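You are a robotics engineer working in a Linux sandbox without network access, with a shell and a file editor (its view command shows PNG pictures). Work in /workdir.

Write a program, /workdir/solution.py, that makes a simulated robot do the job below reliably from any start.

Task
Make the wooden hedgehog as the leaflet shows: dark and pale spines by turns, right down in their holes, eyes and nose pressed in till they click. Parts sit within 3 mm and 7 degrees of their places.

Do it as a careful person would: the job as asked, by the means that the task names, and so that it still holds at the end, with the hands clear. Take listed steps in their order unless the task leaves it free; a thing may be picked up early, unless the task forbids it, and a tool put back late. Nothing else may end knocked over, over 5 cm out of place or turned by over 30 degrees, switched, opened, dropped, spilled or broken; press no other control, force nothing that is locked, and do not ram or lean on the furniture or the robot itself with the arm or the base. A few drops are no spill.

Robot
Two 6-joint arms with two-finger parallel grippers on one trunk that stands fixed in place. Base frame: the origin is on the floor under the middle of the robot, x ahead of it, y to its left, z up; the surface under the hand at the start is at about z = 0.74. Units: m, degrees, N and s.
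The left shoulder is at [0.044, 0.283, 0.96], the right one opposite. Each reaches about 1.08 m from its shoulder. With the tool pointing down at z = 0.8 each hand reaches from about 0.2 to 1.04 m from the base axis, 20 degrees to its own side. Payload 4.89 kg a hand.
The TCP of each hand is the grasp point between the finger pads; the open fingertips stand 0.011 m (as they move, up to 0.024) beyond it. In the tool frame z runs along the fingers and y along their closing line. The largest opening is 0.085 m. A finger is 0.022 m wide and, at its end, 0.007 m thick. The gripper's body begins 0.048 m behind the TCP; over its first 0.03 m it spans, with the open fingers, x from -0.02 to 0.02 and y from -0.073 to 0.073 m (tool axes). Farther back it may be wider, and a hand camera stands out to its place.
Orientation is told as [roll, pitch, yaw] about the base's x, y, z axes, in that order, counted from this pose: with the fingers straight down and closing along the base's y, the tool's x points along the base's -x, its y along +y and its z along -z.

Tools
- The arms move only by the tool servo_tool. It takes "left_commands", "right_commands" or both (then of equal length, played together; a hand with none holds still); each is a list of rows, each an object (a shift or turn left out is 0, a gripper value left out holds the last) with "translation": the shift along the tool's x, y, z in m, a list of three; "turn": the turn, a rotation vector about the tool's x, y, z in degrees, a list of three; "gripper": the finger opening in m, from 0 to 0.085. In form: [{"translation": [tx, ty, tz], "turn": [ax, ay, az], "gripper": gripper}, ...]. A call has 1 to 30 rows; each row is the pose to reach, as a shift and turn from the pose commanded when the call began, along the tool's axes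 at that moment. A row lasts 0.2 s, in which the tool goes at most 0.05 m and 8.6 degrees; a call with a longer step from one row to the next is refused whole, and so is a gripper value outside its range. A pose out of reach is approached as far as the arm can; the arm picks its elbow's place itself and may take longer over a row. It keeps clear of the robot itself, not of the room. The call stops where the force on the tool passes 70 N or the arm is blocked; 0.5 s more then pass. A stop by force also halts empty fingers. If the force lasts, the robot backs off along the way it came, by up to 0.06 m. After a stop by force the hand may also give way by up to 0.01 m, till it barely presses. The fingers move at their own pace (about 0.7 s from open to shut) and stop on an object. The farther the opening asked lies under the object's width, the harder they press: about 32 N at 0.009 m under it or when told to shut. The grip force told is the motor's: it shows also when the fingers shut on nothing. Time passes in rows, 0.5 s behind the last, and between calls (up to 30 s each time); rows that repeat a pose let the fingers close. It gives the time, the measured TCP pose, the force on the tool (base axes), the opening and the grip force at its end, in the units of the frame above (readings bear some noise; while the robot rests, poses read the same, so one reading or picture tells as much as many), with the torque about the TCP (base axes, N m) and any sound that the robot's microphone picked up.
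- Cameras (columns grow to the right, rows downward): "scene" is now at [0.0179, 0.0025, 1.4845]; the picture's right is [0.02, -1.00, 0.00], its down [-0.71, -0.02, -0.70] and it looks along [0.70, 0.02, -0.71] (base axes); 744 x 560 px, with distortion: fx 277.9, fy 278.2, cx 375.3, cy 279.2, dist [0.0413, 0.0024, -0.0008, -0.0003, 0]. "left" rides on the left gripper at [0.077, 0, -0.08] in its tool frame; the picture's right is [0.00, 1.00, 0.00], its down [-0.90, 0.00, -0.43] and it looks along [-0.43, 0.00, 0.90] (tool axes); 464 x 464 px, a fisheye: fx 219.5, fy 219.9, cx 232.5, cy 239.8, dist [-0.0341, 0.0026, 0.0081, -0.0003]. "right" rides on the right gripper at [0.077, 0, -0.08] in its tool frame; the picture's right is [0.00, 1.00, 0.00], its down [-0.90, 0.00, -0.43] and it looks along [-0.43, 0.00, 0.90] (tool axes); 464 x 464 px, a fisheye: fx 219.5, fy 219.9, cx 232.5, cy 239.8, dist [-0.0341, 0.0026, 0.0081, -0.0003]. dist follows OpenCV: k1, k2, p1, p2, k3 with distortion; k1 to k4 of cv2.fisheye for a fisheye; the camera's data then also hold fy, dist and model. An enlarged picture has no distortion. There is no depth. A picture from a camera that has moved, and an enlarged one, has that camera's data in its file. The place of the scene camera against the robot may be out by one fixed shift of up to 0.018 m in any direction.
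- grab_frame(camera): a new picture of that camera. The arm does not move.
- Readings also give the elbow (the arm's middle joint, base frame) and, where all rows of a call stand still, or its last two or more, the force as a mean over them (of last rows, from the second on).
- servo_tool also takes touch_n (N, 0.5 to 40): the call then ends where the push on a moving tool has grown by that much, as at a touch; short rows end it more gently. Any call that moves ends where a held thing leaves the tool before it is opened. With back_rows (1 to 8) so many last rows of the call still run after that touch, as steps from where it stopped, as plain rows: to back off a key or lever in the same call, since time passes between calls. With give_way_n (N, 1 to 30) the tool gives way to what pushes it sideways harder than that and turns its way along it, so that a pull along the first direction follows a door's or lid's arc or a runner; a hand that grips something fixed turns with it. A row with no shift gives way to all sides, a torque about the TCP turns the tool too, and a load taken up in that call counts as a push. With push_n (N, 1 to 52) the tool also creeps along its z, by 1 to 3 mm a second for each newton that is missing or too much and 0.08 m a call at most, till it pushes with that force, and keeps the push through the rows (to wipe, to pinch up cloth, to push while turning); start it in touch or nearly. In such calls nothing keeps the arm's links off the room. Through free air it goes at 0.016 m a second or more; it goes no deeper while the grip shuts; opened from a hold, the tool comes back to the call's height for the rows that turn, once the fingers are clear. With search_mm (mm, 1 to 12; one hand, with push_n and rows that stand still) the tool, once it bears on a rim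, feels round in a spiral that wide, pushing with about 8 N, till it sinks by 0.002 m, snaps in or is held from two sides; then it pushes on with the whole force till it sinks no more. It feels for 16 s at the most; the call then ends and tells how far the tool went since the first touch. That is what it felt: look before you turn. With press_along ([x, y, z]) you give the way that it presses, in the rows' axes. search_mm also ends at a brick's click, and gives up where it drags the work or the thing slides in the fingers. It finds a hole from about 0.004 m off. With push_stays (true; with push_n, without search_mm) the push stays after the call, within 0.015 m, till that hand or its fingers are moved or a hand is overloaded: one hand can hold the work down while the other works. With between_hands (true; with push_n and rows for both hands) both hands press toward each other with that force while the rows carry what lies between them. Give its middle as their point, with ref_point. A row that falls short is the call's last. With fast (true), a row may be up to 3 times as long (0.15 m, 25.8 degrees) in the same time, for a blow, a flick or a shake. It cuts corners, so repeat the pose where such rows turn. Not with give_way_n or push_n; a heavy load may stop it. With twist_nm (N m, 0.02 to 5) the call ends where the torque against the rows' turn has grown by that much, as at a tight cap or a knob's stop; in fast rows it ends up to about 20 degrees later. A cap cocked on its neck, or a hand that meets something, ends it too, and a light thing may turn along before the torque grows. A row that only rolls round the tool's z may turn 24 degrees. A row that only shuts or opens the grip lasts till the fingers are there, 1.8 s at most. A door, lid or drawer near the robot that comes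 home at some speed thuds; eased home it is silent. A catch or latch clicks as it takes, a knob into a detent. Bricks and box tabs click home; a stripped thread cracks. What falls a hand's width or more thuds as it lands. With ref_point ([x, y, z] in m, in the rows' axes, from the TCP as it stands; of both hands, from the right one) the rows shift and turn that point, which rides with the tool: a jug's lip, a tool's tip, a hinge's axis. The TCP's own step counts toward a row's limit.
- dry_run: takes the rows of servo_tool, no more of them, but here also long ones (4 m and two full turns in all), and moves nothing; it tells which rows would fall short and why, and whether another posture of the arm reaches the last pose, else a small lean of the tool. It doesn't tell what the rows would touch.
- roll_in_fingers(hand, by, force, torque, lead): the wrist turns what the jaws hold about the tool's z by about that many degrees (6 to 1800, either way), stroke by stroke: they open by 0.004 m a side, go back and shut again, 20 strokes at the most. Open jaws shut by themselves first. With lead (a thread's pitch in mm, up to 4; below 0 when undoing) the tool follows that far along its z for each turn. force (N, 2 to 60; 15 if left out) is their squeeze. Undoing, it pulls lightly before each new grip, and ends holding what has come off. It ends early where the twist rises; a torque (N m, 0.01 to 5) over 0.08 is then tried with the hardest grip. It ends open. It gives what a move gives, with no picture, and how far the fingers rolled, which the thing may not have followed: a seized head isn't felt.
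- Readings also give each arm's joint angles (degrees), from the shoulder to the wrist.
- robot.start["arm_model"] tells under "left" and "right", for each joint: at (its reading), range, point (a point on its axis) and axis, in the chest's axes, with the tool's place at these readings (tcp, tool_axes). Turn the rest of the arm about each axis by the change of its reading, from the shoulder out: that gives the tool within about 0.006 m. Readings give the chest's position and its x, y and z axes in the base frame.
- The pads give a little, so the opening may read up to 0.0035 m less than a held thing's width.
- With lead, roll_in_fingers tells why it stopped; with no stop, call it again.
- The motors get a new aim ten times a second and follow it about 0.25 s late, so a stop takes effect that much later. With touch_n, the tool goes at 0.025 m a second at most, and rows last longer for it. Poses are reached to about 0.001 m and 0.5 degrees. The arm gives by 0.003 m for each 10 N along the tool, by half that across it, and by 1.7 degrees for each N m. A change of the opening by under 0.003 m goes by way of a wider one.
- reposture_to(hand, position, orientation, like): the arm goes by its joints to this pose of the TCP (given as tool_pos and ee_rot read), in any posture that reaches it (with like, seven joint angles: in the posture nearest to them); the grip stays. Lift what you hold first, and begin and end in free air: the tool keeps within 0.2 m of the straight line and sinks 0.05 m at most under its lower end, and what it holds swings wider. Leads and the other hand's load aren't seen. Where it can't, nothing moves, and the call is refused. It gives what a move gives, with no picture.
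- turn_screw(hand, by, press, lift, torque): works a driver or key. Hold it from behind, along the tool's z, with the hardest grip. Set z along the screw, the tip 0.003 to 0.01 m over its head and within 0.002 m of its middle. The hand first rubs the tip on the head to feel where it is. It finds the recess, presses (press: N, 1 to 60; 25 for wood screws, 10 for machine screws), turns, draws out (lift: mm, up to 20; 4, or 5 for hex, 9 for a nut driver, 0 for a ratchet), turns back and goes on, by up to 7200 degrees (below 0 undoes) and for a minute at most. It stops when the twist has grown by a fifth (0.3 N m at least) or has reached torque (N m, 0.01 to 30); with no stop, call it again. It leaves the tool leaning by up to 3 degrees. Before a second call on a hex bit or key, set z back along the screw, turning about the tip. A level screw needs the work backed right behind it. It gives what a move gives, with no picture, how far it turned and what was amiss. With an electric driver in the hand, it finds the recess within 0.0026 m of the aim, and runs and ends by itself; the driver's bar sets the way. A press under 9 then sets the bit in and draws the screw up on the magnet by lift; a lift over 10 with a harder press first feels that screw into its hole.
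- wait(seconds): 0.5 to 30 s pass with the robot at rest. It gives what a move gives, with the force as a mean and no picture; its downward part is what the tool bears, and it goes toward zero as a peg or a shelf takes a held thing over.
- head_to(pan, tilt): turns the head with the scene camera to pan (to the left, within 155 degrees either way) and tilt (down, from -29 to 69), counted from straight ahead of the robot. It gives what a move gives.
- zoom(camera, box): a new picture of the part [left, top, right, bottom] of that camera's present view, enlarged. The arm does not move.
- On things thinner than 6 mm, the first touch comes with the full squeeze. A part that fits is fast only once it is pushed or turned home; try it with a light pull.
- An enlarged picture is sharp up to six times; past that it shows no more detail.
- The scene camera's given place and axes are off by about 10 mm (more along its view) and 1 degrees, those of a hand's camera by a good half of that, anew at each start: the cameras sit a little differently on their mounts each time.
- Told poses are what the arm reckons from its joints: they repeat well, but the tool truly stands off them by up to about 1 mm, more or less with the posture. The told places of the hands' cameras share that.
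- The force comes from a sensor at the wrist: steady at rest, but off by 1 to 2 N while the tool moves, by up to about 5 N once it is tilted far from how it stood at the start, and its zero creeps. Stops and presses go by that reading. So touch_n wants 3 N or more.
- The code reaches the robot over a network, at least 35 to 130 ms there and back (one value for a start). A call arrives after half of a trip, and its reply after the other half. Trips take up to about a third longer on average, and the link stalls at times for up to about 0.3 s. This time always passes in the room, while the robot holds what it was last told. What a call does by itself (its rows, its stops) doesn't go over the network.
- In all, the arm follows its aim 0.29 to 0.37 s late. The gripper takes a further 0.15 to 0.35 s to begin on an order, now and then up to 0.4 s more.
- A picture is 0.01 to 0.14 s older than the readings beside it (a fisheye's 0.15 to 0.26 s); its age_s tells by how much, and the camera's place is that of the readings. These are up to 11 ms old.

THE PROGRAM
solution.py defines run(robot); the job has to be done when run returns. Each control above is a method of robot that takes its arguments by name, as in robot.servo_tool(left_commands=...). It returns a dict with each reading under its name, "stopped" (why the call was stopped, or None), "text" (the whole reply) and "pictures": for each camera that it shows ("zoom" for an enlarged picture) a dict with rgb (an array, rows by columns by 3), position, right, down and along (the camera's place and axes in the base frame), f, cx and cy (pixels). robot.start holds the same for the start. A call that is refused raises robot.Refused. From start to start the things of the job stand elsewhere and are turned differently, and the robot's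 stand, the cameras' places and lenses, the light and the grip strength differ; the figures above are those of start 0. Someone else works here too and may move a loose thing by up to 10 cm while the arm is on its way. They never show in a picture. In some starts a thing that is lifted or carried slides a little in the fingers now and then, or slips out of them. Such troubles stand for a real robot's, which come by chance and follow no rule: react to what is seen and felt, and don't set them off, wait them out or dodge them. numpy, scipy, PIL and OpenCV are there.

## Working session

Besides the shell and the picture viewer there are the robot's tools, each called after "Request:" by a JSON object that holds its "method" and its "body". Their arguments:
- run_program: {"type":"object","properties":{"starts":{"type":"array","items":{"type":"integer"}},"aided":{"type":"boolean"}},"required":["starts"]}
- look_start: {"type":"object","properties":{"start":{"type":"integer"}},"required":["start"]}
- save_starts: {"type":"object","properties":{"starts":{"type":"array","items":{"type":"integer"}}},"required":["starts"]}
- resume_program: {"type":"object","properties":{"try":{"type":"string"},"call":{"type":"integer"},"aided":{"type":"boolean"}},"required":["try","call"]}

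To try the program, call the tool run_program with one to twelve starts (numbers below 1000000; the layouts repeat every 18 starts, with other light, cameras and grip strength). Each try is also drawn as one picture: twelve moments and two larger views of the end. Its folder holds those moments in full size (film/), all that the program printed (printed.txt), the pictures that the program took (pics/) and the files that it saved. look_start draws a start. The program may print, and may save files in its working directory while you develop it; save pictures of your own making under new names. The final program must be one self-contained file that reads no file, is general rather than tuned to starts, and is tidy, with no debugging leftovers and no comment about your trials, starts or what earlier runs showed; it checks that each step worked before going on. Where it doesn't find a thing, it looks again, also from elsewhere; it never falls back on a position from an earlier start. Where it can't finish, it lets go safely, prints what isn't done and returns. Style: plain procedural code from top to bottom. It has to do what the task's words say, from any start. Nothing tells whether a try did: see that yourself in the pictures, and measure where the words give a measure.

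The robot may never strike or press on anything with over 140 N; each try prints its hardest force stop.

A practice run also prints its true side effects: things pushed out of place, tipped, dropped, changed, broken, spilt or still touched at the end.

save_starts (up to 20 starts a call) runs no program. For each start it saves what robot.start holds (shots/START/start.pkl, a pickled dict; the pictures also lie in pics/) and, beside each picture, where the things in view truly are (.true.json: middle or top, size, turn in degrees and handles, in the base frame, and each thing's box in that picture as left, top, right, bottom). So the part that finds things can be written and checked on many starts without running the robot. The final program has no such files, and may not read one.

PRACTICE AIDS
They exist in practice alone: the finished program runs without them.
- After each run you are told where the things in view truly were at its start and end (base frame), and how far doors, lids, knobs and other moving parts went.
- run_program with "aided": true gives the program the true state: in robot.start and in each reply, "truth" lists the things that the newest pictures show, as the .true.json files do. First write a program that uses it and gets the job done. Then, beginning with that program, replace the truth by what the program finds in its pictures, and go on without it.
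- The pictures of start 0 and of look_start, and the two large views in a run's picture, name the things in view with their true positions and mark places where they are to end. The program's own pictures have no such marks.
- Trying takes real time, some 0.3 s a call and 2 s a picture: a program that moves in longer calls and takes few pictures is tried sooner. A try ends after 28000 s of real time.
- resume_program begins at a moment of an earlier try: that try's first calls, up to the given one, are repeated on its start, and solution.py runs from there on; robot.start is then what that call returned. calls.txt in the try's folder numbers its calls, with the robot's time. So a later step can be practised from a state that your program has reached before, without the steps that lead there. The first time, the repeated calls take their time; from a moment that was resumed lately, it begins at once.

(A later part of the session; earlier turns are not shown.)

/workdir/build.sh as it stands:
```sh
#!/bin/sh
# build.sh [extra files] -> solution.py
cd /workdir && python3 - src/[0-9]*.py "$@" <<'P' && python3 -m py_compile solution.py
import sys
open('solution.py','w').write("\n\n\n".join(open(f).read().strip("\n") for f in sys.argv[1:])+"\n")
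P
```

```bash
cd /workdir && sed -n 1010,1500p solution.py
```

```text
def view_middle(view):
    return on_plane(view, np.array(view.clear.shape) / 2, 0)


def search_body(view, centre, span):
    """The body's pose, if the view shows it anywhere within a span of that point."""
    rough, score = search_on_mat(view, body_cloud(), 0.7, centre, span, range(0, 360, 15))
    if score < 0.25:
        return None
    known = view.hand in world.calibrated
    sight = camera_of(view)[0] - placed(rough, [10, 0, 20])
    for height in (0,) if known else (0, -14, 14, -28, 28):
        body = rough + np.r_[sight * height / sight[2], 0]
        for _ in range(2):
            body, quality, _ = fit_body([view], body, 3, 0.5 if known else 6)
        if quality > 0.7:
            return body
    return None


def find_body(hand):
    """Looks for the body where it was, then all over the table; tells whether it was found."""
    wide = wide_views(hand)
    while True:
        if world.body is not None:
            view = look_at(hand, placed(world.body, [5, 0, 30]), 130, 300)
            body = search_body(view, world.body, 90)
            if body is not None:
                world.body = body
                return True
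        view = next(wide, None)
        if view is None:
            return False
        rough, score = search_on_mat(view, body_cloud(), 0.7, view_middle(view), 270, range(0, 360, 15))
        if score > 0.3:
            world.body = rough


def feel_crown(hand):
    """How much higher than thought the body's top is, by a touch of the shut fingers."""
    tcp = placed(world.body, CROWN) + UP * FINGERTIP
    axes = max((tool_axes(yaw) for yaw in (0, -45, 45)),
               key=lambda axes: min(clearance(tcp[None], axes[None], 0, surroundings())[0], 10))
    if spare_reach(hand, tcp + 15 * UP, axes) < 5 or travel(hand, tcp + 15 * UP, axes, opening=0):
        return 0.0
    free = force_on(hand)[2]
    for depth in (2, 3.5, 5):
        move(hand, [(tcp - depth * UP, axes)], step=2, touch=8)
        push = force_on(hand)[2] - free
        if push > 2:
            break
    excess = tool_pose(hand)[0][2] - tcp[2] + push * PAD_GIVE
    shift(hand, 25 * UP)
    return excess if push > 2 and abs(excess) < 3 else 0.0


def calibrate(hand):
    """Finds how the hand's camera truly sits, and the mat's height, from views of the body and a touch."""
    camera, views, seen = world.camera[hand], [], []

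    def misfit(unknown):
        rims = placed(unknown[:4], RIMS)
        gaps = [(project(view, rims, unknown[4:]) - pixels).ravel() for view, pixels in zip(views, seen)]
        return np.r_[np.concatenate(gaps), (camera.error + unknown[4:]) / [10, 10, 10, 1, 1, 1],
                     (world.origin[hand][2] + unknown[2] - TABLE_HEIGHT) / 4]

    def adopt(body, nudge):
        camera.error = camera.error + nudge
        world.origin[hand] = world.origin[hand] + UP * body[2]
        world.body = body * [1, 1, 0, 1]

    for distance, yaw, pitch, bearing in CALIBRATION_VIEWS:
        views.append(look_at(hand, placed(world.body, [5, 0, 45]), 100, distance, yaw * SIDE[hand], pitch, bearing))
        body = search_body(views[-1], world.body, 54)
        if body is None:
            return False
        seen.append(project(views[-1], placed(body, RIMS)))
        solved = least_squares(misfit, np.r_[body, np.zeros(6)])
        if solved.fun.std() > 2.5:
            return False
        adopt(solved.x[:4], solved.x[4:])
    slack = np.diag([3, 3, 3, 0.5, 0.5, 0.5])
    body, quality, nudge = fit_body(views, world.body, 1, 3, slack)
    adopt(body, nudge)
    if quality > 0.7:
        world.origin[hand] = world.origin[hand] + UP * feel_crown(hand)
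        body, quality, nudge = fit_body(views, world.body, 1, 0.01, slack)
        adopt(body, nudge)
    return quality > 0.7


def find_rack(hand, wide):
    """Notes the rack on a hand's side and the spines in it; tells whether there was one."""
    rough, score = search_on_mat(wide, rack_cloud(), 0.42, view_middle(wide), 150, (-12, 0, 12))
    if score < 0.4:
        return False
    view = look_at(hand, rough[:3] + UP * RACK_HEIGHT, 110, 280)
    ways = ways_to_move(np.diag([3, 3, 0.5]), [UP * 2])
    motion, pieces = fit_shape([view], [(placed(rough, rack_cloud()), FROM_WOOD_TO_MAT)], rough[:3], ways,
                               (6, 2, 1), blockers_for(hand))
    if share_on_edges(pieces) < 0.5:
        return False
    rack = rough + [motion[0], motion[1], 0, motion[5]]
    board = np.median(look_up(view.light, project(view, rack_balls(rack)[:, :3])))
    feet = placed(rack, RACK_SLOTS)
    stems = project(view, feet[:, None] + np.arange(25, 70, 3)[:, None] * UP)
    kind = "dark" if np.median(look_up(view.light, stems)) < board - 0.65 else "pale"
    world.racks[kind] = rack
    world.parts += [make_part(kind, foot, UP) for foot in feet]
    return True


def disc(radius):
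    return cv2.getStructuringElement(cv2.MORPH_ELLIPSE, (2 * round(radius) + 1,) * 2)


def map_table(views):
    """Notes the mat's bounds, and the leaflet and other things on it that must not be touched."""
    xs, ys = MAP_XS, MAP_YS
    cells = grid(xs, ys, [0]).reshape(len(xs), len(ys), 3)
    seen, mat, paper = np.zeros((3, len(xs), len(ys)), np.uint8)
    own = [placed(world.body, body_cloud())] + [placed(rack, rack_cloud()) for rack in world.racks.values()]
    own += [part_shape(part)[1][0] for part in world.parts]
    for view in views:
        clear = view.clear.copy()
        for cloud in own:
            paint(view, clear, cloud, 0)
        clear, warmth, light = (look_up(image, project(view, cells))
                                for image in (cv2.erode(clear, disc(3)), view.warmth, view.light))
        green = clear & (warmth < 0.11)
        seen |= clear
        mat |= green
        paper |= clear & ~green & (warmth < 0.33) & (light > np.median(light[green > 0]))
    mat = cv2.morphologyEx(mat, cv2.MORPH_OPEN, disc(1))
    world.mat_from = np.array([xs[mat.sum(1) > 25][0], ys[mat.sum(0) > 15][0]])
    world.mat_to = np.array([xs[-1], ys[mat.sum(0) > 15][-1]])
    stuff = seen & ~mat & (room_on_mat(cells) > 6)
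    stuff = cv2.morphologyEx(stuff, cv2.MORPH_OPEN, disc(3))
    paper = cv2.morphologyEx(cv2.morphologyEx(paper, cv2.MORPH_OPEN, disc(1)), cv2.MORPH_CLOSE, disc(14))
    inward = cv2.distanceTransform(1 - mat, cv2.DIST_L2, 3) * MAP_PITCH
    cells[..., 2] = np.where(cv2.dilate(paper, disc(4)), np.minimum(1.3 * inward, CLUTTER_HEIGHT), CLUTTER_HEIGHT)
    keep = stuff - cv2.erode(stuff, disc(1))
    keep[::3, ::3] = 1
    world.clutter = balls(cells[(keep & stuff & (inward < 80)) > 0], 4.0)
    world.foreign = stuff


# ---------------------------------------------------------------- finding loose parts

def hand_near(point):
    """The hand that is nearer to a point at the moment."""
    return min(HANDS, key=lambda hand: length(tool_pose(hand)[0] - point))


def may_hold_a_part(points):
    """Which points are on the mat near the kit, and not on someone else's things."""
    kit = np.array([pose[:2] for pose in [*world.racks.values(), world.body]])
    near = length(points[..., None, :2] - kit).min(-1) < 300
    return near & (room_on_mat(points) > -20) & (look_up(world.foreign, map_cell(points)) == 0)


def all_of(*degrees):
    return np.clip(degrees, 0, 1).prod(0)


def bead_score(view, kind):
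    """From 0 to 1, how much each pixel looks like the middle of such a bead that is not yet known."""
    radius = RADIUS[kind] * pixels_per_mm(view, view.target)
    if kind == "nose":
        likely = np.clip((view.warmth - 0.6) / 0.3, 0, 1)
    else:
        around = cv2.morphologyEx(view.light, cv2.MORPH_CLOSE, np.ones((int(4 * radius),) * 2))
        likely = all_of((around - view.light) / 0.35, -view.light / 0.3, (view.warmth - 0.04) / 0.08,
                        (0.5 - view.warmth) / 0.12, (0.19 - view.yellow) / 0.1)
    stem_covered = cv2.morphologyEx(likely, cv2.MORPH_CLOSE, disc(0.6 * radius))
    discs = [disc(share * radius).astype(np.float32) for share in (0.85, 1.2, 1.7)]
    score = 0.0
    for image in np.where(view.clear, [likely, stem_covered], 0.5).astype(np.float32):
        inner, middle, outer = (cv2.filter2D(image, -1, kernel) * view.clear for kernel in discs)
        score = np.maximum(score, inner / discs[0].sum() - 1.5 * (outer - middle) / (discs[2].sum() - discs[1].sum()))
    for part in known_parts():
        paint(view, score, part_shape(part)[1][0], 0)
    return score


def spot_beads(view, kind, least):
    """The places where a view seems to show a bead that is not yet known, the likeliest first."""
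    score = bead_score(view, kind)
    places = []
    while score.max() > least:
        pixel = cv2.minMaxLoc(score)[3]
        cv2.circle(score, pixel, int(2 * RADIUS[kind] * pixels_per_mm(view, view.target)), 0, -1)
        places.append(on_plane(view, np.array(pixel), max(view.target[2], 10)))
    return [place for place in places if may_hold_a_part(place)]


def spine_colour(view, kind):
    """From 0 to 1, how much each pixel looks like a spine of that wood that is not yet known."""
    if kind == "pale":
        likely = all_of((view.yellow - 0.55 * view.warmth - 0.06) / 0.08, (view.warmth - 0.15) / 0.1)
    else:
        on_body = np.zeros(view.light.shape, np.float32)
        paint(view, on_body, placed(world.body, body_cloud()), 1)
        likely = all_of((-view.light - 0.4) / (0.35 + 0.75 * on_body), (view.warmth - 0.3) / 0.15)
    likely = cv2.morphologyEx(likely.astype(np.float32), cv2.MORPH_CLOSE, disc(1.5 * pixels_per_mm(view, view.target)))
    likely[view.clear == 0] = UNSEEN
    for part in known_parts():
        paint(view, likely, np.concatenate([cloud for cloud, _ in part_shape(part)]), UNSEEN)
    return cv2.GaussianBlur(likely, (0, 0), 0.6 * pixels_per_mm(view, view.target))


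def search_spine(views, kind):
    """The likeliest place of a stray spine in some views, and how likely it is (0 to 1).

    Many poses are tried at random; the best are kept and varied less and less."""
    stations = np.array([2, 9, 16, 23, 30, 38, 46, 54, 62, 69, 74])
    radii = np.interp(stations, *SPINE_PROFILE.T)
    along = np.r_[np.tile(stations, 4), -2.5, SPINE_LENGTH + 2.5] - THICKEST_AT[kind]
    aside = np.r_[radii - 1.5, 1.5 - radii, radii + 1.5, -1.5 - radii, 0, 0]
    weights = np.r_[np.full(22, 1 / 22), np.full(24, -0.8 / 24)]
    colours = [spine_colour(view, kind) for view in views]
    pixels = np.argwhere(cv2.erode(colours[0], disc(2 * pixels_per_mm(views[0], views[0].target))) > 0.5)[:, ::-1]
    pixels = pixels[may_hold_a_part(on_plane(views[0], pixels, 6))]
    if not len(pixels):
        return None, 0.0
    chance = np.random.default_rng(0)
    lying = chance.choice([0, 0, RACK_BED], 12000)
    upright, anyhow = chance.uniform(0, 100, 3000), chance.uniform(0, 100, 12000)
    heights = np.r_[lying, upright, anyhow] + RADIUS[kind]
    middles = on_plane(views[0], chance.choice(pixels, len(heights)), heights)
    axes = chance.normal(size=middles.shape)
    axes[:len(lying), 2] = 0
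    axes[len(lying):-len(anyhow)] = UP
    for spread in (4, 3, 2.5, 2, 1.5, 1, 0.7, 0):
        axes = unit(axes)
        lowest = middles[:, 2] + np.minimum(axes[:, 2] * along.min(), axes[:, 2] * along.max())
        match, side_on = 0.0, 0.0
        for view, likely in zip(views, colours):
            across = np.cross(axes, unit(middles - camera_of(view)[0]))
            points = middles[:, None] + axes[:, None] * along[:, None] + unit(across)[:, None] * aside[:, None]
            match += look_up(likely, project(view, points), UNSEEN) @ weights / len(views)
            side_on += length(across) * len(views) / 0.6
        scores = match * np.minimum(side_on, 1) + np.minimum(np.minimum(lowest + 3, middles[:, 2] - 5), 0) / 20
        best = np.repeat(np.argsort(-scores)[:200], 20)
        middles = middles[best] + chance.normal(0, spread / 2, (len(best), 3))
        axes = axes[best] + chance.normal(0, spread / 40, (len(best), 3))
    return part_around(kind, middles[0], axes[0]), scores.max()


def look_twice(hand, point, radius):
    """Two close views of a point, from well apart, from where the least stands in front of it."""
    things = obstacles()
    towards = things[:, :3] - point
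    choices = grid((0, -45, 45, -90, 90), (-15, 0, 15, 35))
    sights = np.array([-tool_axes(yaw, pitch) @ sight_line(15) for yaw, pitch in choices])
    along = sights @ towards.T
    gaps = np.sqrt(length(towards) ** 2 - along ** 2 + 1e-6) - things[:, 3]
    merit = np.where(along > 8, gaps, 99).min(1).clip(None, radius / 3) - abs(choices[:, 0]) / 60 + 5 * sights[:, 2]
    for _ in range(2):
        best = merit.argmax()
        yield look_at(hand, point, radius, 220, *choices[best])
        merit[angle_between(sights, sights[best]) < 24] = -99


def crossing(first, second):
    """The point where two rays pass each other, and by how much they miss."""
    ranges = np.linalg.lstsq(np.c_[first[1], -second[1]], second[0] - first[0], rcond=None)[0]
    a, b = (place + direction * far for (place, direction), far in zip((first, second), ranges))
    return (a + b) / 2, length(a - b)


def floor_under(point):
    """The height of the mat or rack under a point."""
    within = [(abs((point - rack[:3]) @ spin(rack[3]))[:2] < RACK_HALF).all() for rack in world.racks.values()]
    return RACK_BED * any(within)


def all_blockers(hand, skip_step=None):
    solids = [rack_balls(rack) for rack in world.racks.values()] + [body_balls(world.body, [])]
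    return np.concatenate([blockers_for(hand, skip_step), np.concatenate(solids) + [0, 0, -3, 1]])


def at_rest(part):
    """Sets a part that seems to lie on the mat or a rack right onto it."""
    for height in (0, RACK_BED):
        rest = lying_part(part.kind, np.r_[middle_of(part)[:2], height], unit(part.axis * [1, 1, 0]))
        if length(middle_of(rest) - middle_of(part)) < 4 and angle_between(rest.axis, part.axis) < 5:
            return rest
    return part


def inspect_bead(hand, kind, near):
    """Looks closely at what seemed to be a bead; gives its place, or None if it is none."""
    views, rays = [], []
    for view in look_twice(hand, near, 38):
        views.append(view)
        rays.append([ray_through(view, project(view, place)) for place in spot_beads(view, kind, 0.3)[:3]])
        if not rays[-1]:
            return None
    crossings = [crossing(*pair) for pair in product(*rays)]
    middle, miss = min(crossings, key=lambda met: met[1] + length(met[0] - near) / 10)
    if miss > 5 or not floor_under(middle) < middle[2] < 90:
        return None
    blockers = all_blockers(hand)
    bead, quality = fit_ball(views, part_around(kind, middle, UP), np.diag([1.5, 1.5, 3]), blockers)
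    middle = middle_of(bead)
    if quality < 0.6:
        return None
    floor = floor_under(middle)
    if abs(middle[2] - floor - THICKEST_AT[kind]) < 3.5:
        return make_part(kind, np.r_[middle[:2], floor], UP)
    ways = ways_to_move(np.eye(3) * 0.3, [UP * 8])
    lying, stem, _ = max((fit_part(views, lying_part(kind, middle - UP * RADIUS[kind], heading), ways, 2, blockers)
                          for heading in ring(UP, 24)), key=lambda fit: fit[1])
    if middle[2] > floor + RADIUS[kind] + 4.5:
        return lying if stem > 0.7 else bead
    upturned = part_around(kind, np.r_[middle[:2], floor + RADIUS[kind]], -UP)
    _, stem_on_top, _ = fit_part(views, upturned, ways_to_move(np.eye(3) * 0.5), 2, blockers)
    if stem > max(stem_on_top, 0.5):
        return at_rest(lying)
    in_a_slot = floor > 0 and stem_on_top < 0.4
    return bead if in_a_slot else upturned


def inspect_spine(hand, kind, near):
    """Looks closely at what seemed to be a spine; gives its place, or None if it is none."""
    views = list(look_twice(hand, near, 70))
    spine, score = search_spine(views, kind)
    if score < 0.35:
        return None
    ways = ways_to_move(np.eye(3) * 2, ring(spine.axis, 4)[:2] * 3)
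    spine, _, quality = fit_part(views, spine, ways, 4, all_blockers(hand))
    return at_rest(spine) if quality > 0.7 and may_hold_a_part(middle_of(spine)) else None


def notice_part(view, kind):
    """Looks closer at what seems to be a part not yet known; tells whether one was found."""
    if kind in SPINES:
        spine, score = search_spine([view], kind)
        places = [spine.foot + spine.axis * SPINE_LENGTH / 2] if score > 0.55 else []
    else:
        places = spot_beads(view, kind, 0.42)[:3]
    for near in places:
        part = (inspect_spine if kind in SPINES else inspect_bead)(hand_for(near), kind, near)
        if part and all(length(middle_of(part) - middle_of(other)) > 8 for other in known_parts()):
            world.parts.insert(0, part)
            return True
    return False


def is_missing(kind):
    return sum(part.kind == kind for part in known_parts()) + world.given_up.count(kind) < COUNT[kind]


def search_views(near):
    """Views all over the kit's part of the mat, from a point outward: from above, then aslant."""
    middle = np.mean(list(world.racks.values()), axis=0)
    spots = grid(middle[0] + np.array([-90, 40]), middle[1] + np.arange(-2, 3) * 135, [0])
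    spots = [near * [1, 1, 0]] + sorted(spots, key=lambda spot: length(spot - near))
    rounds = [(spots[:5], 0, 10), (spots[:3], 70, -15), (spots[:3], -70, -15), (spots[5:], 0, 10), (spots[1:], 0, -15)]
    for some, yaw, pitch in rounds:
        for spot in some:
            yield look_at(hand_for(spot), spot, 125, 300, yaw, pitch, 12)


def find_missing(kind):
    """Searches till all parts of a kind are known, or gives up those that are nowhere to be seen."""
    if is_missing(kind):
        find_body(hand_near(world.body[:3]))
        for view in search_views(world.last_seen[kind]):
            while notice_part(view, kind):
                if not is_missing(kind):
                    return
    while is_missing(kind):
        world.given_up.append(kind)


def survey():
    """Finds the body, the racks and the beads; tells whether the work can begin."""
    wide = {}
    for hand in HANDS:
        if not any(find_body(hand) and calibrate(hand) for _ in range(3)):
            return False
        world.calibrated.add(hand)
        wide[hand] = next((view for view in wide_views(hand) if find_rack(hand, view)), None)
    if len(world.racks) < 2:
        return False
    map_table(wide.values())
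    for kind, hands in (("nose", HANDS[::-1]), ("eye", HANDS)):
        for hand in hands:
            while is_missing(kind) and notice_part(wide[hand], kind):
                pass
    world.last_seen = dict.fromkeys(COUNT, world.body[:3])
    return True


# ---------------------------------------------------------------- handling parts

def forget(part):
    world.parts = [other for other in world.parts if other is not part]
    world.last_seen[part.kind] = middle_of(part)


def still_holds(hand):
    """Whether the fingers still have their part; notes where it was lost, or that a spine slid to its taper."""
    held, radius = world.held[hand], opening_of(hand) / 2
    if held and radius < 1.2:
        world.last_seen[held.kind] = tool_pose(hand)[0]
        world.held[hand] = None
    elif held and held.kind in SPINES and held.axis[2] < -0.8 and radius < 5.4:
        station = np.interp(radius, *SPINE_PROFILE[:4:-1, ::-1].T)
        slide = station + (held.foot[2] - FINGERTIP) / held.axis[2]
        if slide > 6:
            held.foot -= held.axis * slide
    return world.held[hand] is not None


def second_look(hand, part):
    """A part's place as seen from just above it, or None if it is not there."""
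    beyond, radius = (10, 45) if part.kind in SPINES else (0, 20)
    view = take_view(hand, middle_of(part) + part.axis * beyond, radius)
    blockers = blockers_for(hand, skip_part=part)
    if part.kind not in SPINES:
        found, quality = fit_ball([view], part, np.eye(3)[:2] * 1.5, blockers)
    elif is_lying(part):
        found, _, quality = fit_part([view], part, ways_to_move(np.eye(3)[:2] * 1.5, [UP * 2]), 4, blockers)
    else:
        ways = ways_to_move(np.eye(3)[:2] * 0.8, np.eye(3)[:2] * 2.5)
        found, _, quality = fit_part([view], part, ways, 5, blockers, pivot=part.foot + 8 * part.axis)
    return found if quality > 0.45 else None


def pick_up(plan):
    """Takes up the plan's part; tells whether the hand holds it."""
    hand, part, grasp, kind, axes = plan.hand, plan.part, plan.grasp, plan.part.kind, plan.pick.axes
    out = way_out(part)
    reach = axes @ middle_of(grasp)
    hover = 62 if kind in SPINES and not is_lying(part) else 30
    if travel(hand, middle_of(part) - reach + out * hover, axes, opening=plan.pick.opening):
        return False
    found = second_look(hand, part)
    forget(part)
    if found is None:
        return False
    tcp = middle_of(found) - reach
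    if not move(hand, [(tcp + out * (hover - 6), axes), (tcp, axes)], step=5, touch=6):
        set_fingers(hand, 0)
    if not min(grip_width(grasp), 2 * RADIUS[kind]) - 2.5 < opening_of(hand) < grip_width(grasp) + 2:
        set_fingers(hand, plan.pick.opening)
        shift(hand, out * hover, step=15)
        return False
    held = in_tool(found, *tool_pose(hand))
    middle, axis = middle_of(held), held.axis
    middle[1] = middle_of(grasp)[1]
    if kind in SPINES:
        axis[1] = grasp.axis[1]
    world.held[hand] = part_around(kind, middle, axis)
    tcp, axes = aimed_pose(hand)
    move(hand, [(tcp + out * rise, axes) for rise in (3, 9, 18, 30, CLEAR_RISE[kind] + 8)], step=25)
    return still_holds(hand)


def side_views(hand, point):
    """The watching hand's view of a point over the body, set true by how it sees the body."""
    other = OTHER[hand]
    if not is_at(other, watching_pose(other)):
        return []
    middle = placed(world.body, [0, 0, 30])
    reference = take_view(other, middle, 90)
    blot_out(reference, hand)
    ways = ways_to_move(camera=np.diag([0.5, 0.5, 1, 0.25, 0.25, 0.15]))
    motion, pieces = fit_shape([reference], body_shape(world.body), middle, ways, (6, 2, 1), blockers_for(hand))
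    if share_on_edges(pieces) < 0.55:
        return []
    view = take_view(other, point, 30)
    view.nudge = motion[6:]
    blot_out(view, hand)
    return [view]


def look_at_load(hand):
    """Measures how the part lies in the fingers now; tells whether it could be made out.

    Where it does not fit well as it was thought to lie, it is tried slid along and turned."""
    tcp, axes = tool_pose(hand)
    part = in_room(world.held[hand], tcp, axes)
    x, y, z = axes.T
    across = np.cross(y, part.axis)
    if part.kind in SPINES:
```

```bash
cd /workdir && sed -n 1500,2000p solution.py
```

```text
    if part.kind in SPINES:
        views = [take_view(hand, part.foot + part.axis * SPINE_LENGTH / 2, 42)]
        ways = ways_to_move([x * 1.0, y * 0.5, part.axis * 2.5], [across * 2.5, y * 2.5])
        slips = ([(0, across * tilt) for tilt in (0, -4, 4)] + [(slide, y * 0) for slide in (-6, 6, 13)]
                 + [(0, y * tilt) for tilt in (-7, 7, -14, 14)])
    else:
        views = [take_view(hand, middle_of(part), 18)]
        ways = ways_to_move([x * 0.7, y * 0.5, z * 0.7], [across * 3, y * 4])
        slips = [(0, y * 0)]
    views += side_views(hand, part.foot)
    blockers = blockers_for(hand, load=False)
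    fits = []
    for slide, tilt in slips:
        guess = part_around(part.kind, middle_of(part) + part.axis * slide, turn(tilt) @ part.axis)
        for reach in (4, 3):
            guess, tenon, head = fit_part(views, guess, ways, reach, blockers)
        fits.append((tenon + head - (abs(slide) + length(tilt)) / 150, guess, tenon, head))
        if min(tenon, head) > 0.85:
            break
    _, part, tenon, head = max(fits, key=lambda fit: fit[0])
    made_out = tenon > 0.45 or part.kind in SPINES and head > 0.45
    if made_out:
        world.held[hand] = in_tool(part, tcp, axes)
    return made_out


def track_body(views):
    """Renews the body's pose; tells whether it still lies about as it did."""
    body, quality, _ = fit_body(views, world.body * [1, 1, 0, 1], 2, 0.5)
    if quality > 0.6:
        world.body = body
    return quality > 0.6


def lined_up(hand, foot, axis):
    """The tool pose, nearest to the present one, that gives the held part this foot and axis."""
    axes = aimed_pose(hand)[1]
    axes = swing(axes @ world.held[hand].axis, axis) @ axes
    return foot - axes @ world.held[hand].foot, axes


def sink(hand, rim, axis, depths):
    """Moves the held part's foot through these depths under a rim; tells whether it struck something."""
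    return move(hand, [lined_up(hand, rim - axis * depth, axis) for depth in depths], step=4, touch=14)


def enter(hand, rim, axis):
    """Begins the held part into a hole, yielding to the rim's push; gives where the hole was felt, or None."""
    if spare_reach(hand, *lined_up(hand, rim + axis * 12, axis)) < 3:
        return None
    free = force_on(hand)
    for first in (-12, -4.5, -4.5):
        struck = sink(hand, rim, axis, (first, -3, -1.5, 0, 1.5, 3, ENTRY_DEPTH))
        if not still_holds(hand):
            break
        part, push = in_room(world.held[hand], *tool_pose(hand)), force_on(hand) - free
        arrived = not struck and length(part.foot + axis * ENTRY_DEPTH - rim) < 3
        if arrived and push @ axis < (3.5 if part.kind in SPINES else 2.5):
            return rim
        move(hand, [lined_up(hand, rim + axis * 5, axis)], step=4)
        rim = rim + unit(push - axis * (push @ axis))
    return None


def lower_into(hand, rim, axis, depth):
    """Lowers a spine to the bottom of a hole, or a bead's stem into its mouth; tells whether it did."""
    free = force_on(hand)
    rim = enter(hand, rim, axis)
    if rim is None or world.held[hand].kind not in SPINES:
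        return rim is not None
    for beyond in (2.5, 4.5, 6.5):
        if sink(hand, rim, axis, (depth + beyond - 3, depth + beyond)) or (force_on(hand) - free) @ axis > 4:
            return (rim - in_room(world.held[hand], *tool_pose(hand)).foot) @ axis > depth - 2.5
    return False


def let_go(hand, out):
    """Opens the fingers just clear of their part and draws back from it."""
    held = in_room(world.held[hand], *tool_pose(hand))
    set_fingers(hand, opening_for(world.held[hand]))
    world.held[hand] = None
    world.last_seen[held.kind] = middle_of(held)
    tcp, axes = aimed_pose(hand)
    move(hand, [(tcp + out * rise, axes) for rise in (4, 12, 0.8 * CLEAR_RISE[held.kind])], step=20)


def carry_over(hand, place):
    """Brings the held part over a place; gives the tool's pose for putting it there, or None."""
    held = world.held[hand]
    pose = best_pose(hand, held, place, opening_for(held), obstacles())
    if pose.merit < 0:
        return None
    stopped = travel(hand, pose.tcp + way_out(place) * CLEAR_RISE[held.kind], pose.axes)
    return pose if still_holds(hand) and not stopped else None


def stand_up(hand, place):
    """Stands the held spine in a rack's slot, or the held bead on the mat; tells whether it did."""
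    depth = SLOT_DEPTH if place.kind in SPINES else 0
    rim = place.foot + UP * depth
    pose = carry_over(hand, place)
    if pose is None:
        return False
    for aside in (0, 2, -2):
        move(hand, [lined_up(hand, rim + UP * 19, UP)], step=20)
        if not still_holds(hand):
            return False
        look_at_load(hand)
        if not depth:
            move(hand, [lined_up(hand, rim + UP * rise, UP) for rise in (4, 2, 1, 0, -1)], step=4, touch=4)
        if not depth or lower_into(hand, rim + np.cross(pose.axes[:, 1], UP) * aside, UP, depth):
            let_go(hand, UP)
            world.parts.insert(0, place)
            return True
    shift(hand, UP * 60, step=15)
    return False


def lay_down(hand, tcp, axes):
    """Lowers the hand till its part or its fingers touch the mat, and lets go; tells whether it did."""
    travel(hand, tcp + UP * 15, axes)
    if not still_holds(hand):
        return False
    move(hand, [(tcp - UP * (REST_GAP + 0.5), axes)], step=2.5, touch=4)
    let_go(hand, UP)
    return True


def set_aside(hand):
    """Frees the hand of whatever it still holds, standing it up if it can."""
    if still_holds(hand):
        for place in standing_places(world.held[hand].kind)[:2]:
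            if stand_up(hand, place) or not still_holds(hand):
                return
        spot = max(free_spots(), key=lambda spot: min(spare_reach(hand, spot + 100 * UP, FINGERS_DOWN), 20))
        load = part_balls(world.held[hand])
        lay_down(hand, spot + UP * (max((load[:, 2] + load[:, 3]).max(), FINGERTIP + 1) + REST_GAP), FINGERS_DOWN)


def looking_height(hand, rim, axis):
    """The least height over a hole at which no spine hides the held part's foot from the other hand."""
    tcp, axes = tool_pose(OTHER[hand])
    camera = tcp + axes @ world.camera[OTHER[hand]].place
    spines = blockers_for(hand, load=False) + [0, 0, 0, 2]
    for height in range(19, CLEAR_RISE[world.held[hand].kind] - 10, 9):
        if not hidden(camera, (rim + axis * (height + 4))[None], spines)[0]:
            break
    return height


def insert(hand, step):
    """Puts the held part into a step's hole and lets go; tells whether it did."""
    kind = KINDS[step]
    for aside in (0, 0, 1.5, -1.5, 0):
        pose = carry_over(hand, entry_place(step))
        if pose is None:
            return False
        if not track_body([take_view(hand, placed(world.body, [0, 0, 30]), 95)]):
            if not find_body(hand) or not still_holds(hand):
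                return False
            continue
        rim, axis = hole_place(step, world.body)
        move(hand, [lined_up(hand, rim + axis * looking_height(hand, rim, axis), axis)], step=20)
        if not still_holds(hand):
            return False
        if track_body([take_view(hand, rim, 60)]) and look_at_load(hand):
            rim, axis = hole_place(step, world.body)
            if lower_into(hand, rim + np.cross(pose.axes[:, 1], axis) * aside, axis, HOLE_DEPTH[kind]):
                let_go(hand, axis)
                return True
        shift(hand, axis * ((pose.tcp - tool_pose(hand)[0]) @ axis + CLEAR_RISE[kind]), step=15)
        if not still_holds(hand):
            return False
    return False


def standing_out(views, step):
    """How far a step's part stands out of its seat; None if it is not seen in its hole."""
    seat = seated_part(step, world.body)
    blockers = all_blockers(views[0].hand, step)
    across = ring(seat.axis, 4)[:2]
    if seat.kind in SPINES:
        ways = ways_to_move([*across * 0.3, seat.axis * 3], across * 2.5)
        found, _, quality = fit_part(views, seat, ways, 5, blockers, pivot=seat.foot + 8 * seat.axis)
    else:
        found, quality = fit_ball(views, seat, np.array([*across * 0.2, seat.axis * 2.5]), blockers)
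    return (found.foot - seat.foot) @ seat.axis if quality > 0.6 else None


def is_in_hole(hand, step):
    """Looks whether a step's part stands in its hole: from where the hand is, then from elsewhere."""
    middle = middle_of(seated_part(step, world.body))
    for view in chain([take_view(hand, middle, 55)], look_twice(hand, middle, 65)):
        track_body([view])
        if standing_out([view], step) is not None:
            return True
    return False


def press_home(step):
    """Presses on a part with the shut fingertips; tells whether it clicked, or was home already."""
    seat = seated_part(step, world.body)
    things = obstacles(without_step=step)
    bite, along = (0, SPINE_LENGTH - THICKEST_AT[seat.kind]) if seat.kind in SPINES else (-RADIUS[seat.kind], 0)
    choices = [(best_pose(hand, make_grasp(seat.kind, lean, offset, bite, along=along), seat, 0, things), hand,
                lean / 5 + abs(offset) / 5 + 3 * (hand != hand_near(seat.foot)))
               for hand, lean, offset in product(HANDS, (0, 10, 20), (-4, 0, 4))]
    pose, hand, _ = max(choices, key=lambda choice: choice[0].merit - choice[2])
    if pose.merit < 0 or travel(hand, pose.tcp + seat.axis * 22, pose.axes, opening=20):
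        return False
    if not track_body([take_view(hand, middle_of(seat), 70)]):
        find_body(hand)
        return False
    tcp = pose.tcp + seated_part(step, world.body).foot - seat.foot
    set_fingers(hand, 0)
    clicks, free = world.clicks, force_on(hand)
    for first, last in ((8, -5), (-6, -9)):
        move(hand, [(tcp + seat.axis * rise, pose.axes) for rise in range(first, last - 1, -1)], step=5, touch=25)
        if world.clicks > clicks:
            break
    firm = (force_on(hand) - free) @ seat.axis > 10 and (tool_pose(hand)[0] - tcp) @ seat.axis < 0.5
    shift(hand, seat.axis * 35, step=15)
    all_clicked = world.clicks >= sum(KINDS[other] not in SPINES for other in world.filled)
    return world.clicks > clicks or firm and (all_clicked or seat.kind in SPINES)


# ---------------------------------------------------------------- bringing the body within reach
# The body is too wide and smooth for the fingers, so it is led by its nose. It then moves like a
# barrow: along its own length, or round a point under its hind end.

AMPLE_REACH, AMPLE_ROOM = 15.0, 90.0
BEARABLE_SHORTFALL = 30.0  # a leaning grasp makes up for this much
PIVOT = np.array([50.0, 0.0, 0.0])
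NOSE_OPENING = 2 * RADIUS["nose"] + PICK_GAP
NOSE_GRIP = 2 * RADIUS["nose"] - 4
STROKES = {"left": (0, 10), "right": (0, -10), "ahead": (-12, 0), "back": (12, 0)}


def reach_for_holes(body):
    """The least reach that the arms have to spare at the spine holes that are still empty."""
    spare = 100.0
    for kind, rack in world.racks.items():
        hand = hand_for(rack)
        steps = [step for step in range(len(STEPS)) if KINDS[step] == kind and step not in world.filled]
        if steps:
            rims, outs = hole_place(steps, body)
            axes = swing(UP, outs) @ tool_axes(-20 * SIDE[hand])
            spare = min(spare, spare_reach(hand, rims + outs * (40 + CLEAR_RISE[kind]), axes).min())
    return spare


def after_stroke(body, stroke):
    along, about = STROKES[stroke]
    pivot = placed(body, PIVOT + [along, 0, 0])
    return np.r_[pivot - spin(body[3] + about) @ PIVOT, body[3] + about]


def nose_grips():
    """Tool poses that hold the nose from both sides, in the body's axes, each with its room."""
    origin = np.zeros(4)
    nose = middle_of(seated_part(NOSE_STEP, origin))
    choices = grid((0, 180), (-20, -10, 0, 10, 20), (-10, 0, 10), (-6, 6))
    axes = np.array([turn([roll, pitch, 0]) @ tool_axes(yaw) for yaw, pitch, roll, _ in choices])
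    tcp = nose - np.array([a @ [offset, 0, FINGERTIP - 4.5] for a, offset in zip(axes, choices[:, 3])])
    room = clearance(tcp, axes, NOSE_OPENING, body_balls(origin, set(world.filled) - {NOSE_STEP}))
    good = room > min(0.5, room.max() - 0.5)
    return tcp[good], axes[good], room[good]


def grips_at(body, grips):
    return placed(body, grips[0]), spin(body[3]) @ grips[1]


def usable_grips(body, grips, things, margin):
    """For each hand, which of the grips it can take with a margin of reach and room."""
    tcp, axes = grips_at(body, grips)
    usable = np.array([spare_reach(hand, tcp + 25 * UP, axes) > 4 * margin for hand in HANDS])
    return usable & (usable.any() and clearance(tcp, axes, NOSE_OPENING, things, 100) > margin)


def shortfall(body, strays):
    """What a place of the body lacks in reach, in room from the mat's edge and in room from stray parts."""
    outline = placed(body, body_outline())
    gaps = [length(outline - middle_of(part)).min() for part in strays]
    return (max(AMPLE_REACH - reach_for_holes(body), 0) + max(10 - room_on_mat(outline).min(), 0)
            + max(AMPLE_ROOM - min(gaps, default=AMPLE_ROOM), 0))


def plan_drag(grips, strays):
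    """The cheapest strokes that bring the body to a place that lacks nothing, or else little."""
    things = surroundings()
    tall = things[things[:, 2] > 30]
    blocked = np.zeros((len(MAP_XS), len(MAP_YS)), np.uint8)
    for ball in things:
        cv2.circle(blocked, tuple(int(v) for v in np.rint(map_cell(ball))), 1, 1, -1)
    cells = grid(MAP_XS, MAP_YS).reshape(*blocked.shape, 2)
    free = np.minimum(cv2.distanceTransform(1 - blocked, cv2.DIST_L2, 5) * MAP_PITCH, room_on_mat(cells) + 15)
    queue, visited, best = [(0.0, [], 0.0, world.body)], set(), (np.inf, [])
    while queue and len(visited) < 9000 and queue[0][0] / 2 < best[0]:
        cost, strokes, room_before, body = heapq.heappop(queue)
        key = (*np.rint(placed(body, PIVOT)[:2] / 12), round(wrap(body[3] - world.body[3]) / 10), *strokes[-1:])
        room = min(look_up(free, map_cell(placed(body, body_outline()))).min(), 10)
        if key in visited or room < room_before - 0.5:
            continue
        visited.add(key)
        if strokes and not usable_grips(body, grips, tall, 4).any():
            continue
        best = min(best, (shortfall(body, strays) + cost / 2, strokes))
        for stroke in STROKES:
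            effort = 1 if strokes[-1:] == [stroke] else 7
            heapq.heappush(queue, (cost + effort, strokes + [stroke], room, after_stroke(body, stroke)))
    return best[1]


def drag_body(strokes, grips):
    """Leads the body through the first of these strokes, as many as one grip allows; tells whether it did."""
    count = next((index for index, stroke in enumerate(strokes) if stroke != strokes[0]), len(strokes))
    bodies = [world.body]
    for stroke in strokes[:min(count, 4 if strokes[0] == "back" else 10)]:
        bodies.append(after_stroke(bodies[-1], stroke))
    tcp, axes = map(np.array, zip(*(grips_at(body, grips) for body in bodies)))
    usable = [usable_grips(body, grips, surroundings(), 2) for body in bodies]
    choices = []
    for hand, lasting in zip(HANDS, np.cumprod(usable, axis=0).sum(0)):
        merit = (10 * lasting + np.minimum(spare_reach(hand, tcp, axes).min(0), 40) / 20 + np.minimum(grips[2], 2)
                 - angle_between(grips[1][:, :, 2], -UP) / 15 - abs(wrist_yaw(hand, axes)).max(0) / 100)
        choices.append((merit.max(), hand, merit.argmax(), lasting[merit.argmax()]))
    _, hand, grip, lasting = max(choices)
    if lasting < 2 or travel(hand, tcp[0, grip] + 28 * UP, axes[0, grip], opening=NOSE_OPENING):
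        return False
    body, quality, _ = fit_body([take_view(hand, placed(world.body, [-30, 0, 30]), 70)], world.body, 2)
    if quality < 0.45:
        return False
    place, aim = (poses[grip] for poses in grips_at(body * [1, 1, 0, 1], grips))
    if not move(hand, [(place + 20 * UP, aim), (place, aim)], step=4, touch=6):
        set_fingers(hand, NOSE_GRIP)
    gripped = abs(opening_of(hand) - 2 * RADIUS["nose"]) < 2
    if gripped:
        move(hand, list(zip(tcp[1:lasting, grip] + place - tcp[0, grip], axes[1:lasting, grip])), step=5, touch=12)
    set_fingers(hand, NOSE_OPENING)
    shift(hand, 30 * UP, step=15)
    return gripped


def move_body(strays):
    """Slides and turns the body till the arms can get at its holes and at stray parts, looking after each stroke."""
    outcomes = []
    while (NOSE_STEP in world.filled and shortfall(world.body, strays) > BEARABLE_SHORTFALL
           and len(outcomes) < 14 and outcomes[-2:] != [False, False]):
        grips = nose_grips()
        strokes = plan_drag(grips, strays)
        if not strokes:
            break
        outcomes.append(drag_body(strokes, grips))
        find_body(hand_near(world.body[:3]))
    if outcomes and not press_home(NOSE_STEP):
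        world.not_home.add(NOSE_STEP)


# ---------------------------------------------------------------- the job

def carry_out(plan, step, entry):
    """Makes one planned move; tells whether the part got to where it should."""
    if not pick_up(plan):
        return False
    if plan.target is entry:
        done = insert(plan.hand, step) and is_in_hole(plan.hand, step)
    elif is_lying(plan.target):
        done = lay_down(plan.hand, plan.put.tcp, plan.put.axes)
    else:
        done = stand_up(plan.hand, plan.target)
    set_aside(plan.hand)
    return done


def fill_hole(step):
    """Gets a step's part into its hole, whatever befalls it on the way; tells whether it is in."""
    kind = KINDS[step]
    world.setbacks = 0
    for moves in range(8):
        find_missing(kind)
        entry = entry_place(step)
        stock = [part for part in world.parts if part.kind == kind]
        if stock and length(middle_of(stock[0]) - middle_of(entry)) < 5:
            forget(stock[0])
            return True
        plan = plan_toward(stock, entry, choosy=moves < 5)
        if plan is None:
            strays = list(filter(is_lying, stock))
            move_body(strays)
            for part in strays:
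                forget(part)
            return False
        if not carry_out(plan, step, entry):
            world.setbacks += 1
        elif plan.target is entry:
            return True
    return False


def open_steps():
    return [step for step in range(len(STEPS)) if step not in world.filled or step in world.not_home]


def reopen_if_gone(step):
    if not is_in_hole(hand_near(world.body[:3]), step):
        world.filled.remove(step)
        world.not_home.discard(step)


def take_step(step):
    """Fills a step's hole if it is empty, and presses its part home if that is due."""
    if step not in world.filled and fill_hole(step):
        world.filled.append(step)
        if KINDS[step] not in SPINES:
            world.not_home.add(step)
    if step in world.not_home:
        if press_home(step):
            world.not_home.remove(step)
        else:
            reopen_if_gone(step)


def build():
    """Takes the leaflet's steps that are still open, in their order, each up to three times."""
    tried = []
    while steps := [step for step in open_steps() if tried.count(step) < 3]:
        tried.append(steps[0])
        take_step(steps[0])
        if steps[0] == NOSE_STEP and NOSE_STEP not in open_steps():
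            move_body([])


def check_work():
    """Looks at the hedgehog from all round, and opens again the steps whose parts are gone or stand out."""
    hand = hand_near(world.body[:3])
    find_body(hand)
    views = [look_at(hand, placed(world.body, [0, 0, 55]), 115, 260, yaw, pitch) for yaw, pitch in CHECKING_VIEWS]
    track_body(views)
    for step in list(world.filled):
        excess = standing_out(views, step)
        if excess is None:
            reopen_if_gone(step)
        elif excess > 2:
            world.not_home.add(step)


def begin(robot):
    world.robot, world.reading = robot, robot.start
    world.chance = np.random.default_rng(0)
    world.origin = {hand: UP * TABLE_HEIGHT for hand in HANDS}  # the mat's height, as each arm reckons it
    world.camera = {hand: read_mount(hand) for hand in HANDS}
    world.calibrated = set()
    world.held = dict.fromkeys(HANDS)  # each hand's grasp
    world.body = None  # x, y, z, yaw
    world.racks = {}  # their poses, by the kind of spine
    world.clutter = np.zeros((0, 4))  # things that are no part of the job, as balls
    world.foreign = world.mat_from = world.mat_to = None  # their map, and the mat's bounds
    world.parts = []  # the loose parts whose places are known
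    world.last_seen = {}  # where to begin the search for a missing part of each kind
    world.given_up = []  # the kinds of the parts that could not be found
    world.filled = []  # the steps whose parts are in their holes
    world.not_home = set()  # those of them that still have to be pressed
    world.clicks = 0
    world.setbacks = 0
    world.aim = {hand: SimpleNamespace() for hand in HANDS}
    for hand in HANDS:
        note_aim(hand, *tool_pose(hand), 1)


def make_hedgehog():
    """Builds, checks the work, and mends what the check finds."""
    for _ in range(3):
        world.given_up.clear()
        build()
        check_work()
        if not open_steps():
            return


def report():
    faults = [f"part {step + 1} ({KINDS[step]}) is not " + ("pressed home" if step in world.filled else "in its hole")
              for step in open_steps()]
    print("Not done: " + "; ".join(faults) if faults else "The hedgehog is built.")


def run(robot):
    begin(robot)
    try:
        if survey():
            make_hedgehog()
        else:
            print("The body and the two racks could not be found.")
    except Exception as trouble:
        print(f"The work had to stop: {trouble!r}")
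    for hand in HANDS:
        set_aside(hand)
    for hand in HANDS:
        wait_at(hand, parking_pose(hand))
    report()
```

```bash
cd /workdir && cat /tmp/lf.py; ls runs | grep -E "start(13|121|139)$"; ls runs/024_start139 runs/024_start139/pics | head -30
```

```text
import cv2,glob,numpy as np,re,json
ref=cv2.imread('runs/002_start0/pics/001_zoom.png')
sift=cv2.SIFT_create()
mask=np.zeros(ref.shape[:2],np.uint8); mask[235:515,265:700]=1
k0,d0=sift.detectAndCompute(ref,mask)
bf=cv2.BFMatcher()
out=[]
for L in range(18):
    dirs=[d for d in sorted(glob.glob('runs/*'))[1:] if int(d.split('start')[1])%18==L]
    best=(0,np.zeros((210,330,3),np.uint8))
    for d in dirs[-2:]:
        fs=sorted(glob.glob(d+'/pics/*zoom.png'))
        for f in fs[:20]+fs[-5:]:
            im=cv2.imread(f); k,dd=sift.detectAndCompute(im,None)
            if dd is None or len(k)<10: continue
            m=[a for a,b in bf.knnMatch(d0,dd,k=2) if a.distance<0.8*b.distance]
            if len(m)<8: continue
            p=np.float32([k0[a.queryIdx].pt for a in m]); q=np.float32([k[a.trainIdx].pt for a in m])
            H,inl=cv2.findHomography(q,p,cv2.RANSAC,4)
            if H is None: continue
            P=p[inl[:,0]>0]; n=len({tuple(np.rint(u)) for u,v in zip(q[inl[:,0]>0],P) if v[0]>485 and v[1]>380})
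            if n>best[0]: best=(n,cv2.warpPerspective(im,np.array([[1.5,0,-480*1.5],[0,1.5,-380*1.5],[0,0,1]])@H,(330,210),flags=cv2.INTER_CUBIC))
    im=best[1]; cv2.putText(im,'%d (%d)'%(L,best[0]),(2,204),0,.55,(255,0,0),2); out.append(cv2.resize(im,None,fx=.7,fy=.7,interpolation=cv2.INTER_AREA))
cv2.imwrite('/tmp/m.png',np.vstack([np.hstack(out[i:i+6]) for i in range(0,18,6)]))
015_start13
018_start13
023_start121
024_start139
runs/024_start139:
calls.txt
film
film.png
log.pkl
log.txt
pics
printed.txt
solution.py

runs/024_start139/pics:
000_left.json
000_left.png
000_right.json
000_right.png
000_scene.json
000_scene.png
003_zoom.json
003_zoom.png
006_zoom.json
006_zoom.png
008_zoom.json
008_zoom.png
011_zoom.json
011_zoom.png
013_zoom.json
013_zoom.png
016_zoom.json
016_zoom.png
019_zoom.json
```

```bash
cd /workdir && ./build.sh && python3 dev/lint.py; grep -nE "open\(|pickle|truth|log\.txt" solution.py; md5sum solution.py; python3 - <<'E'
import cv2,glob,numpy as np
fs=sorted(glob.glob('runs/024_start139/pics/*zoom.png'))[:20]
ims=[cv2.resize(cv2.imread(f),(380,380),interpolation=cv2.INTER_AREA) for f in fs]
for im,f in zip(ims,fs): cv2.putText(im,f.split('/')[-1][:3],(4,20),0,.7,(0,0,255),2)
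cv2.imwrite('/tmp/m.png',np.vstack([np.hstack(ims[i:i+5]) for i in range(0,20,5)]))
E
```

```text
no doc begin
no doc run
Counter({'body': 45, 'held': 24, 'filled': 15, 'parts': 12, 'racks': 12, 'origin': 11, 'reading': 8, 'camera': 8, 'not_home': 8, 'clicks': 6, 'last_seen': 6, 'robot': 5, 'aim': 5, 'setbacks': 4, 'calibrated': 4, 'given_up': 4, 'mat_from': 3, 'mat_to': 3, 'clutter': 3, 'foreign': 3, 'chance': 2})
2000 lines
306b5371447e75e7b303abbcbc663cba  solution.py
```

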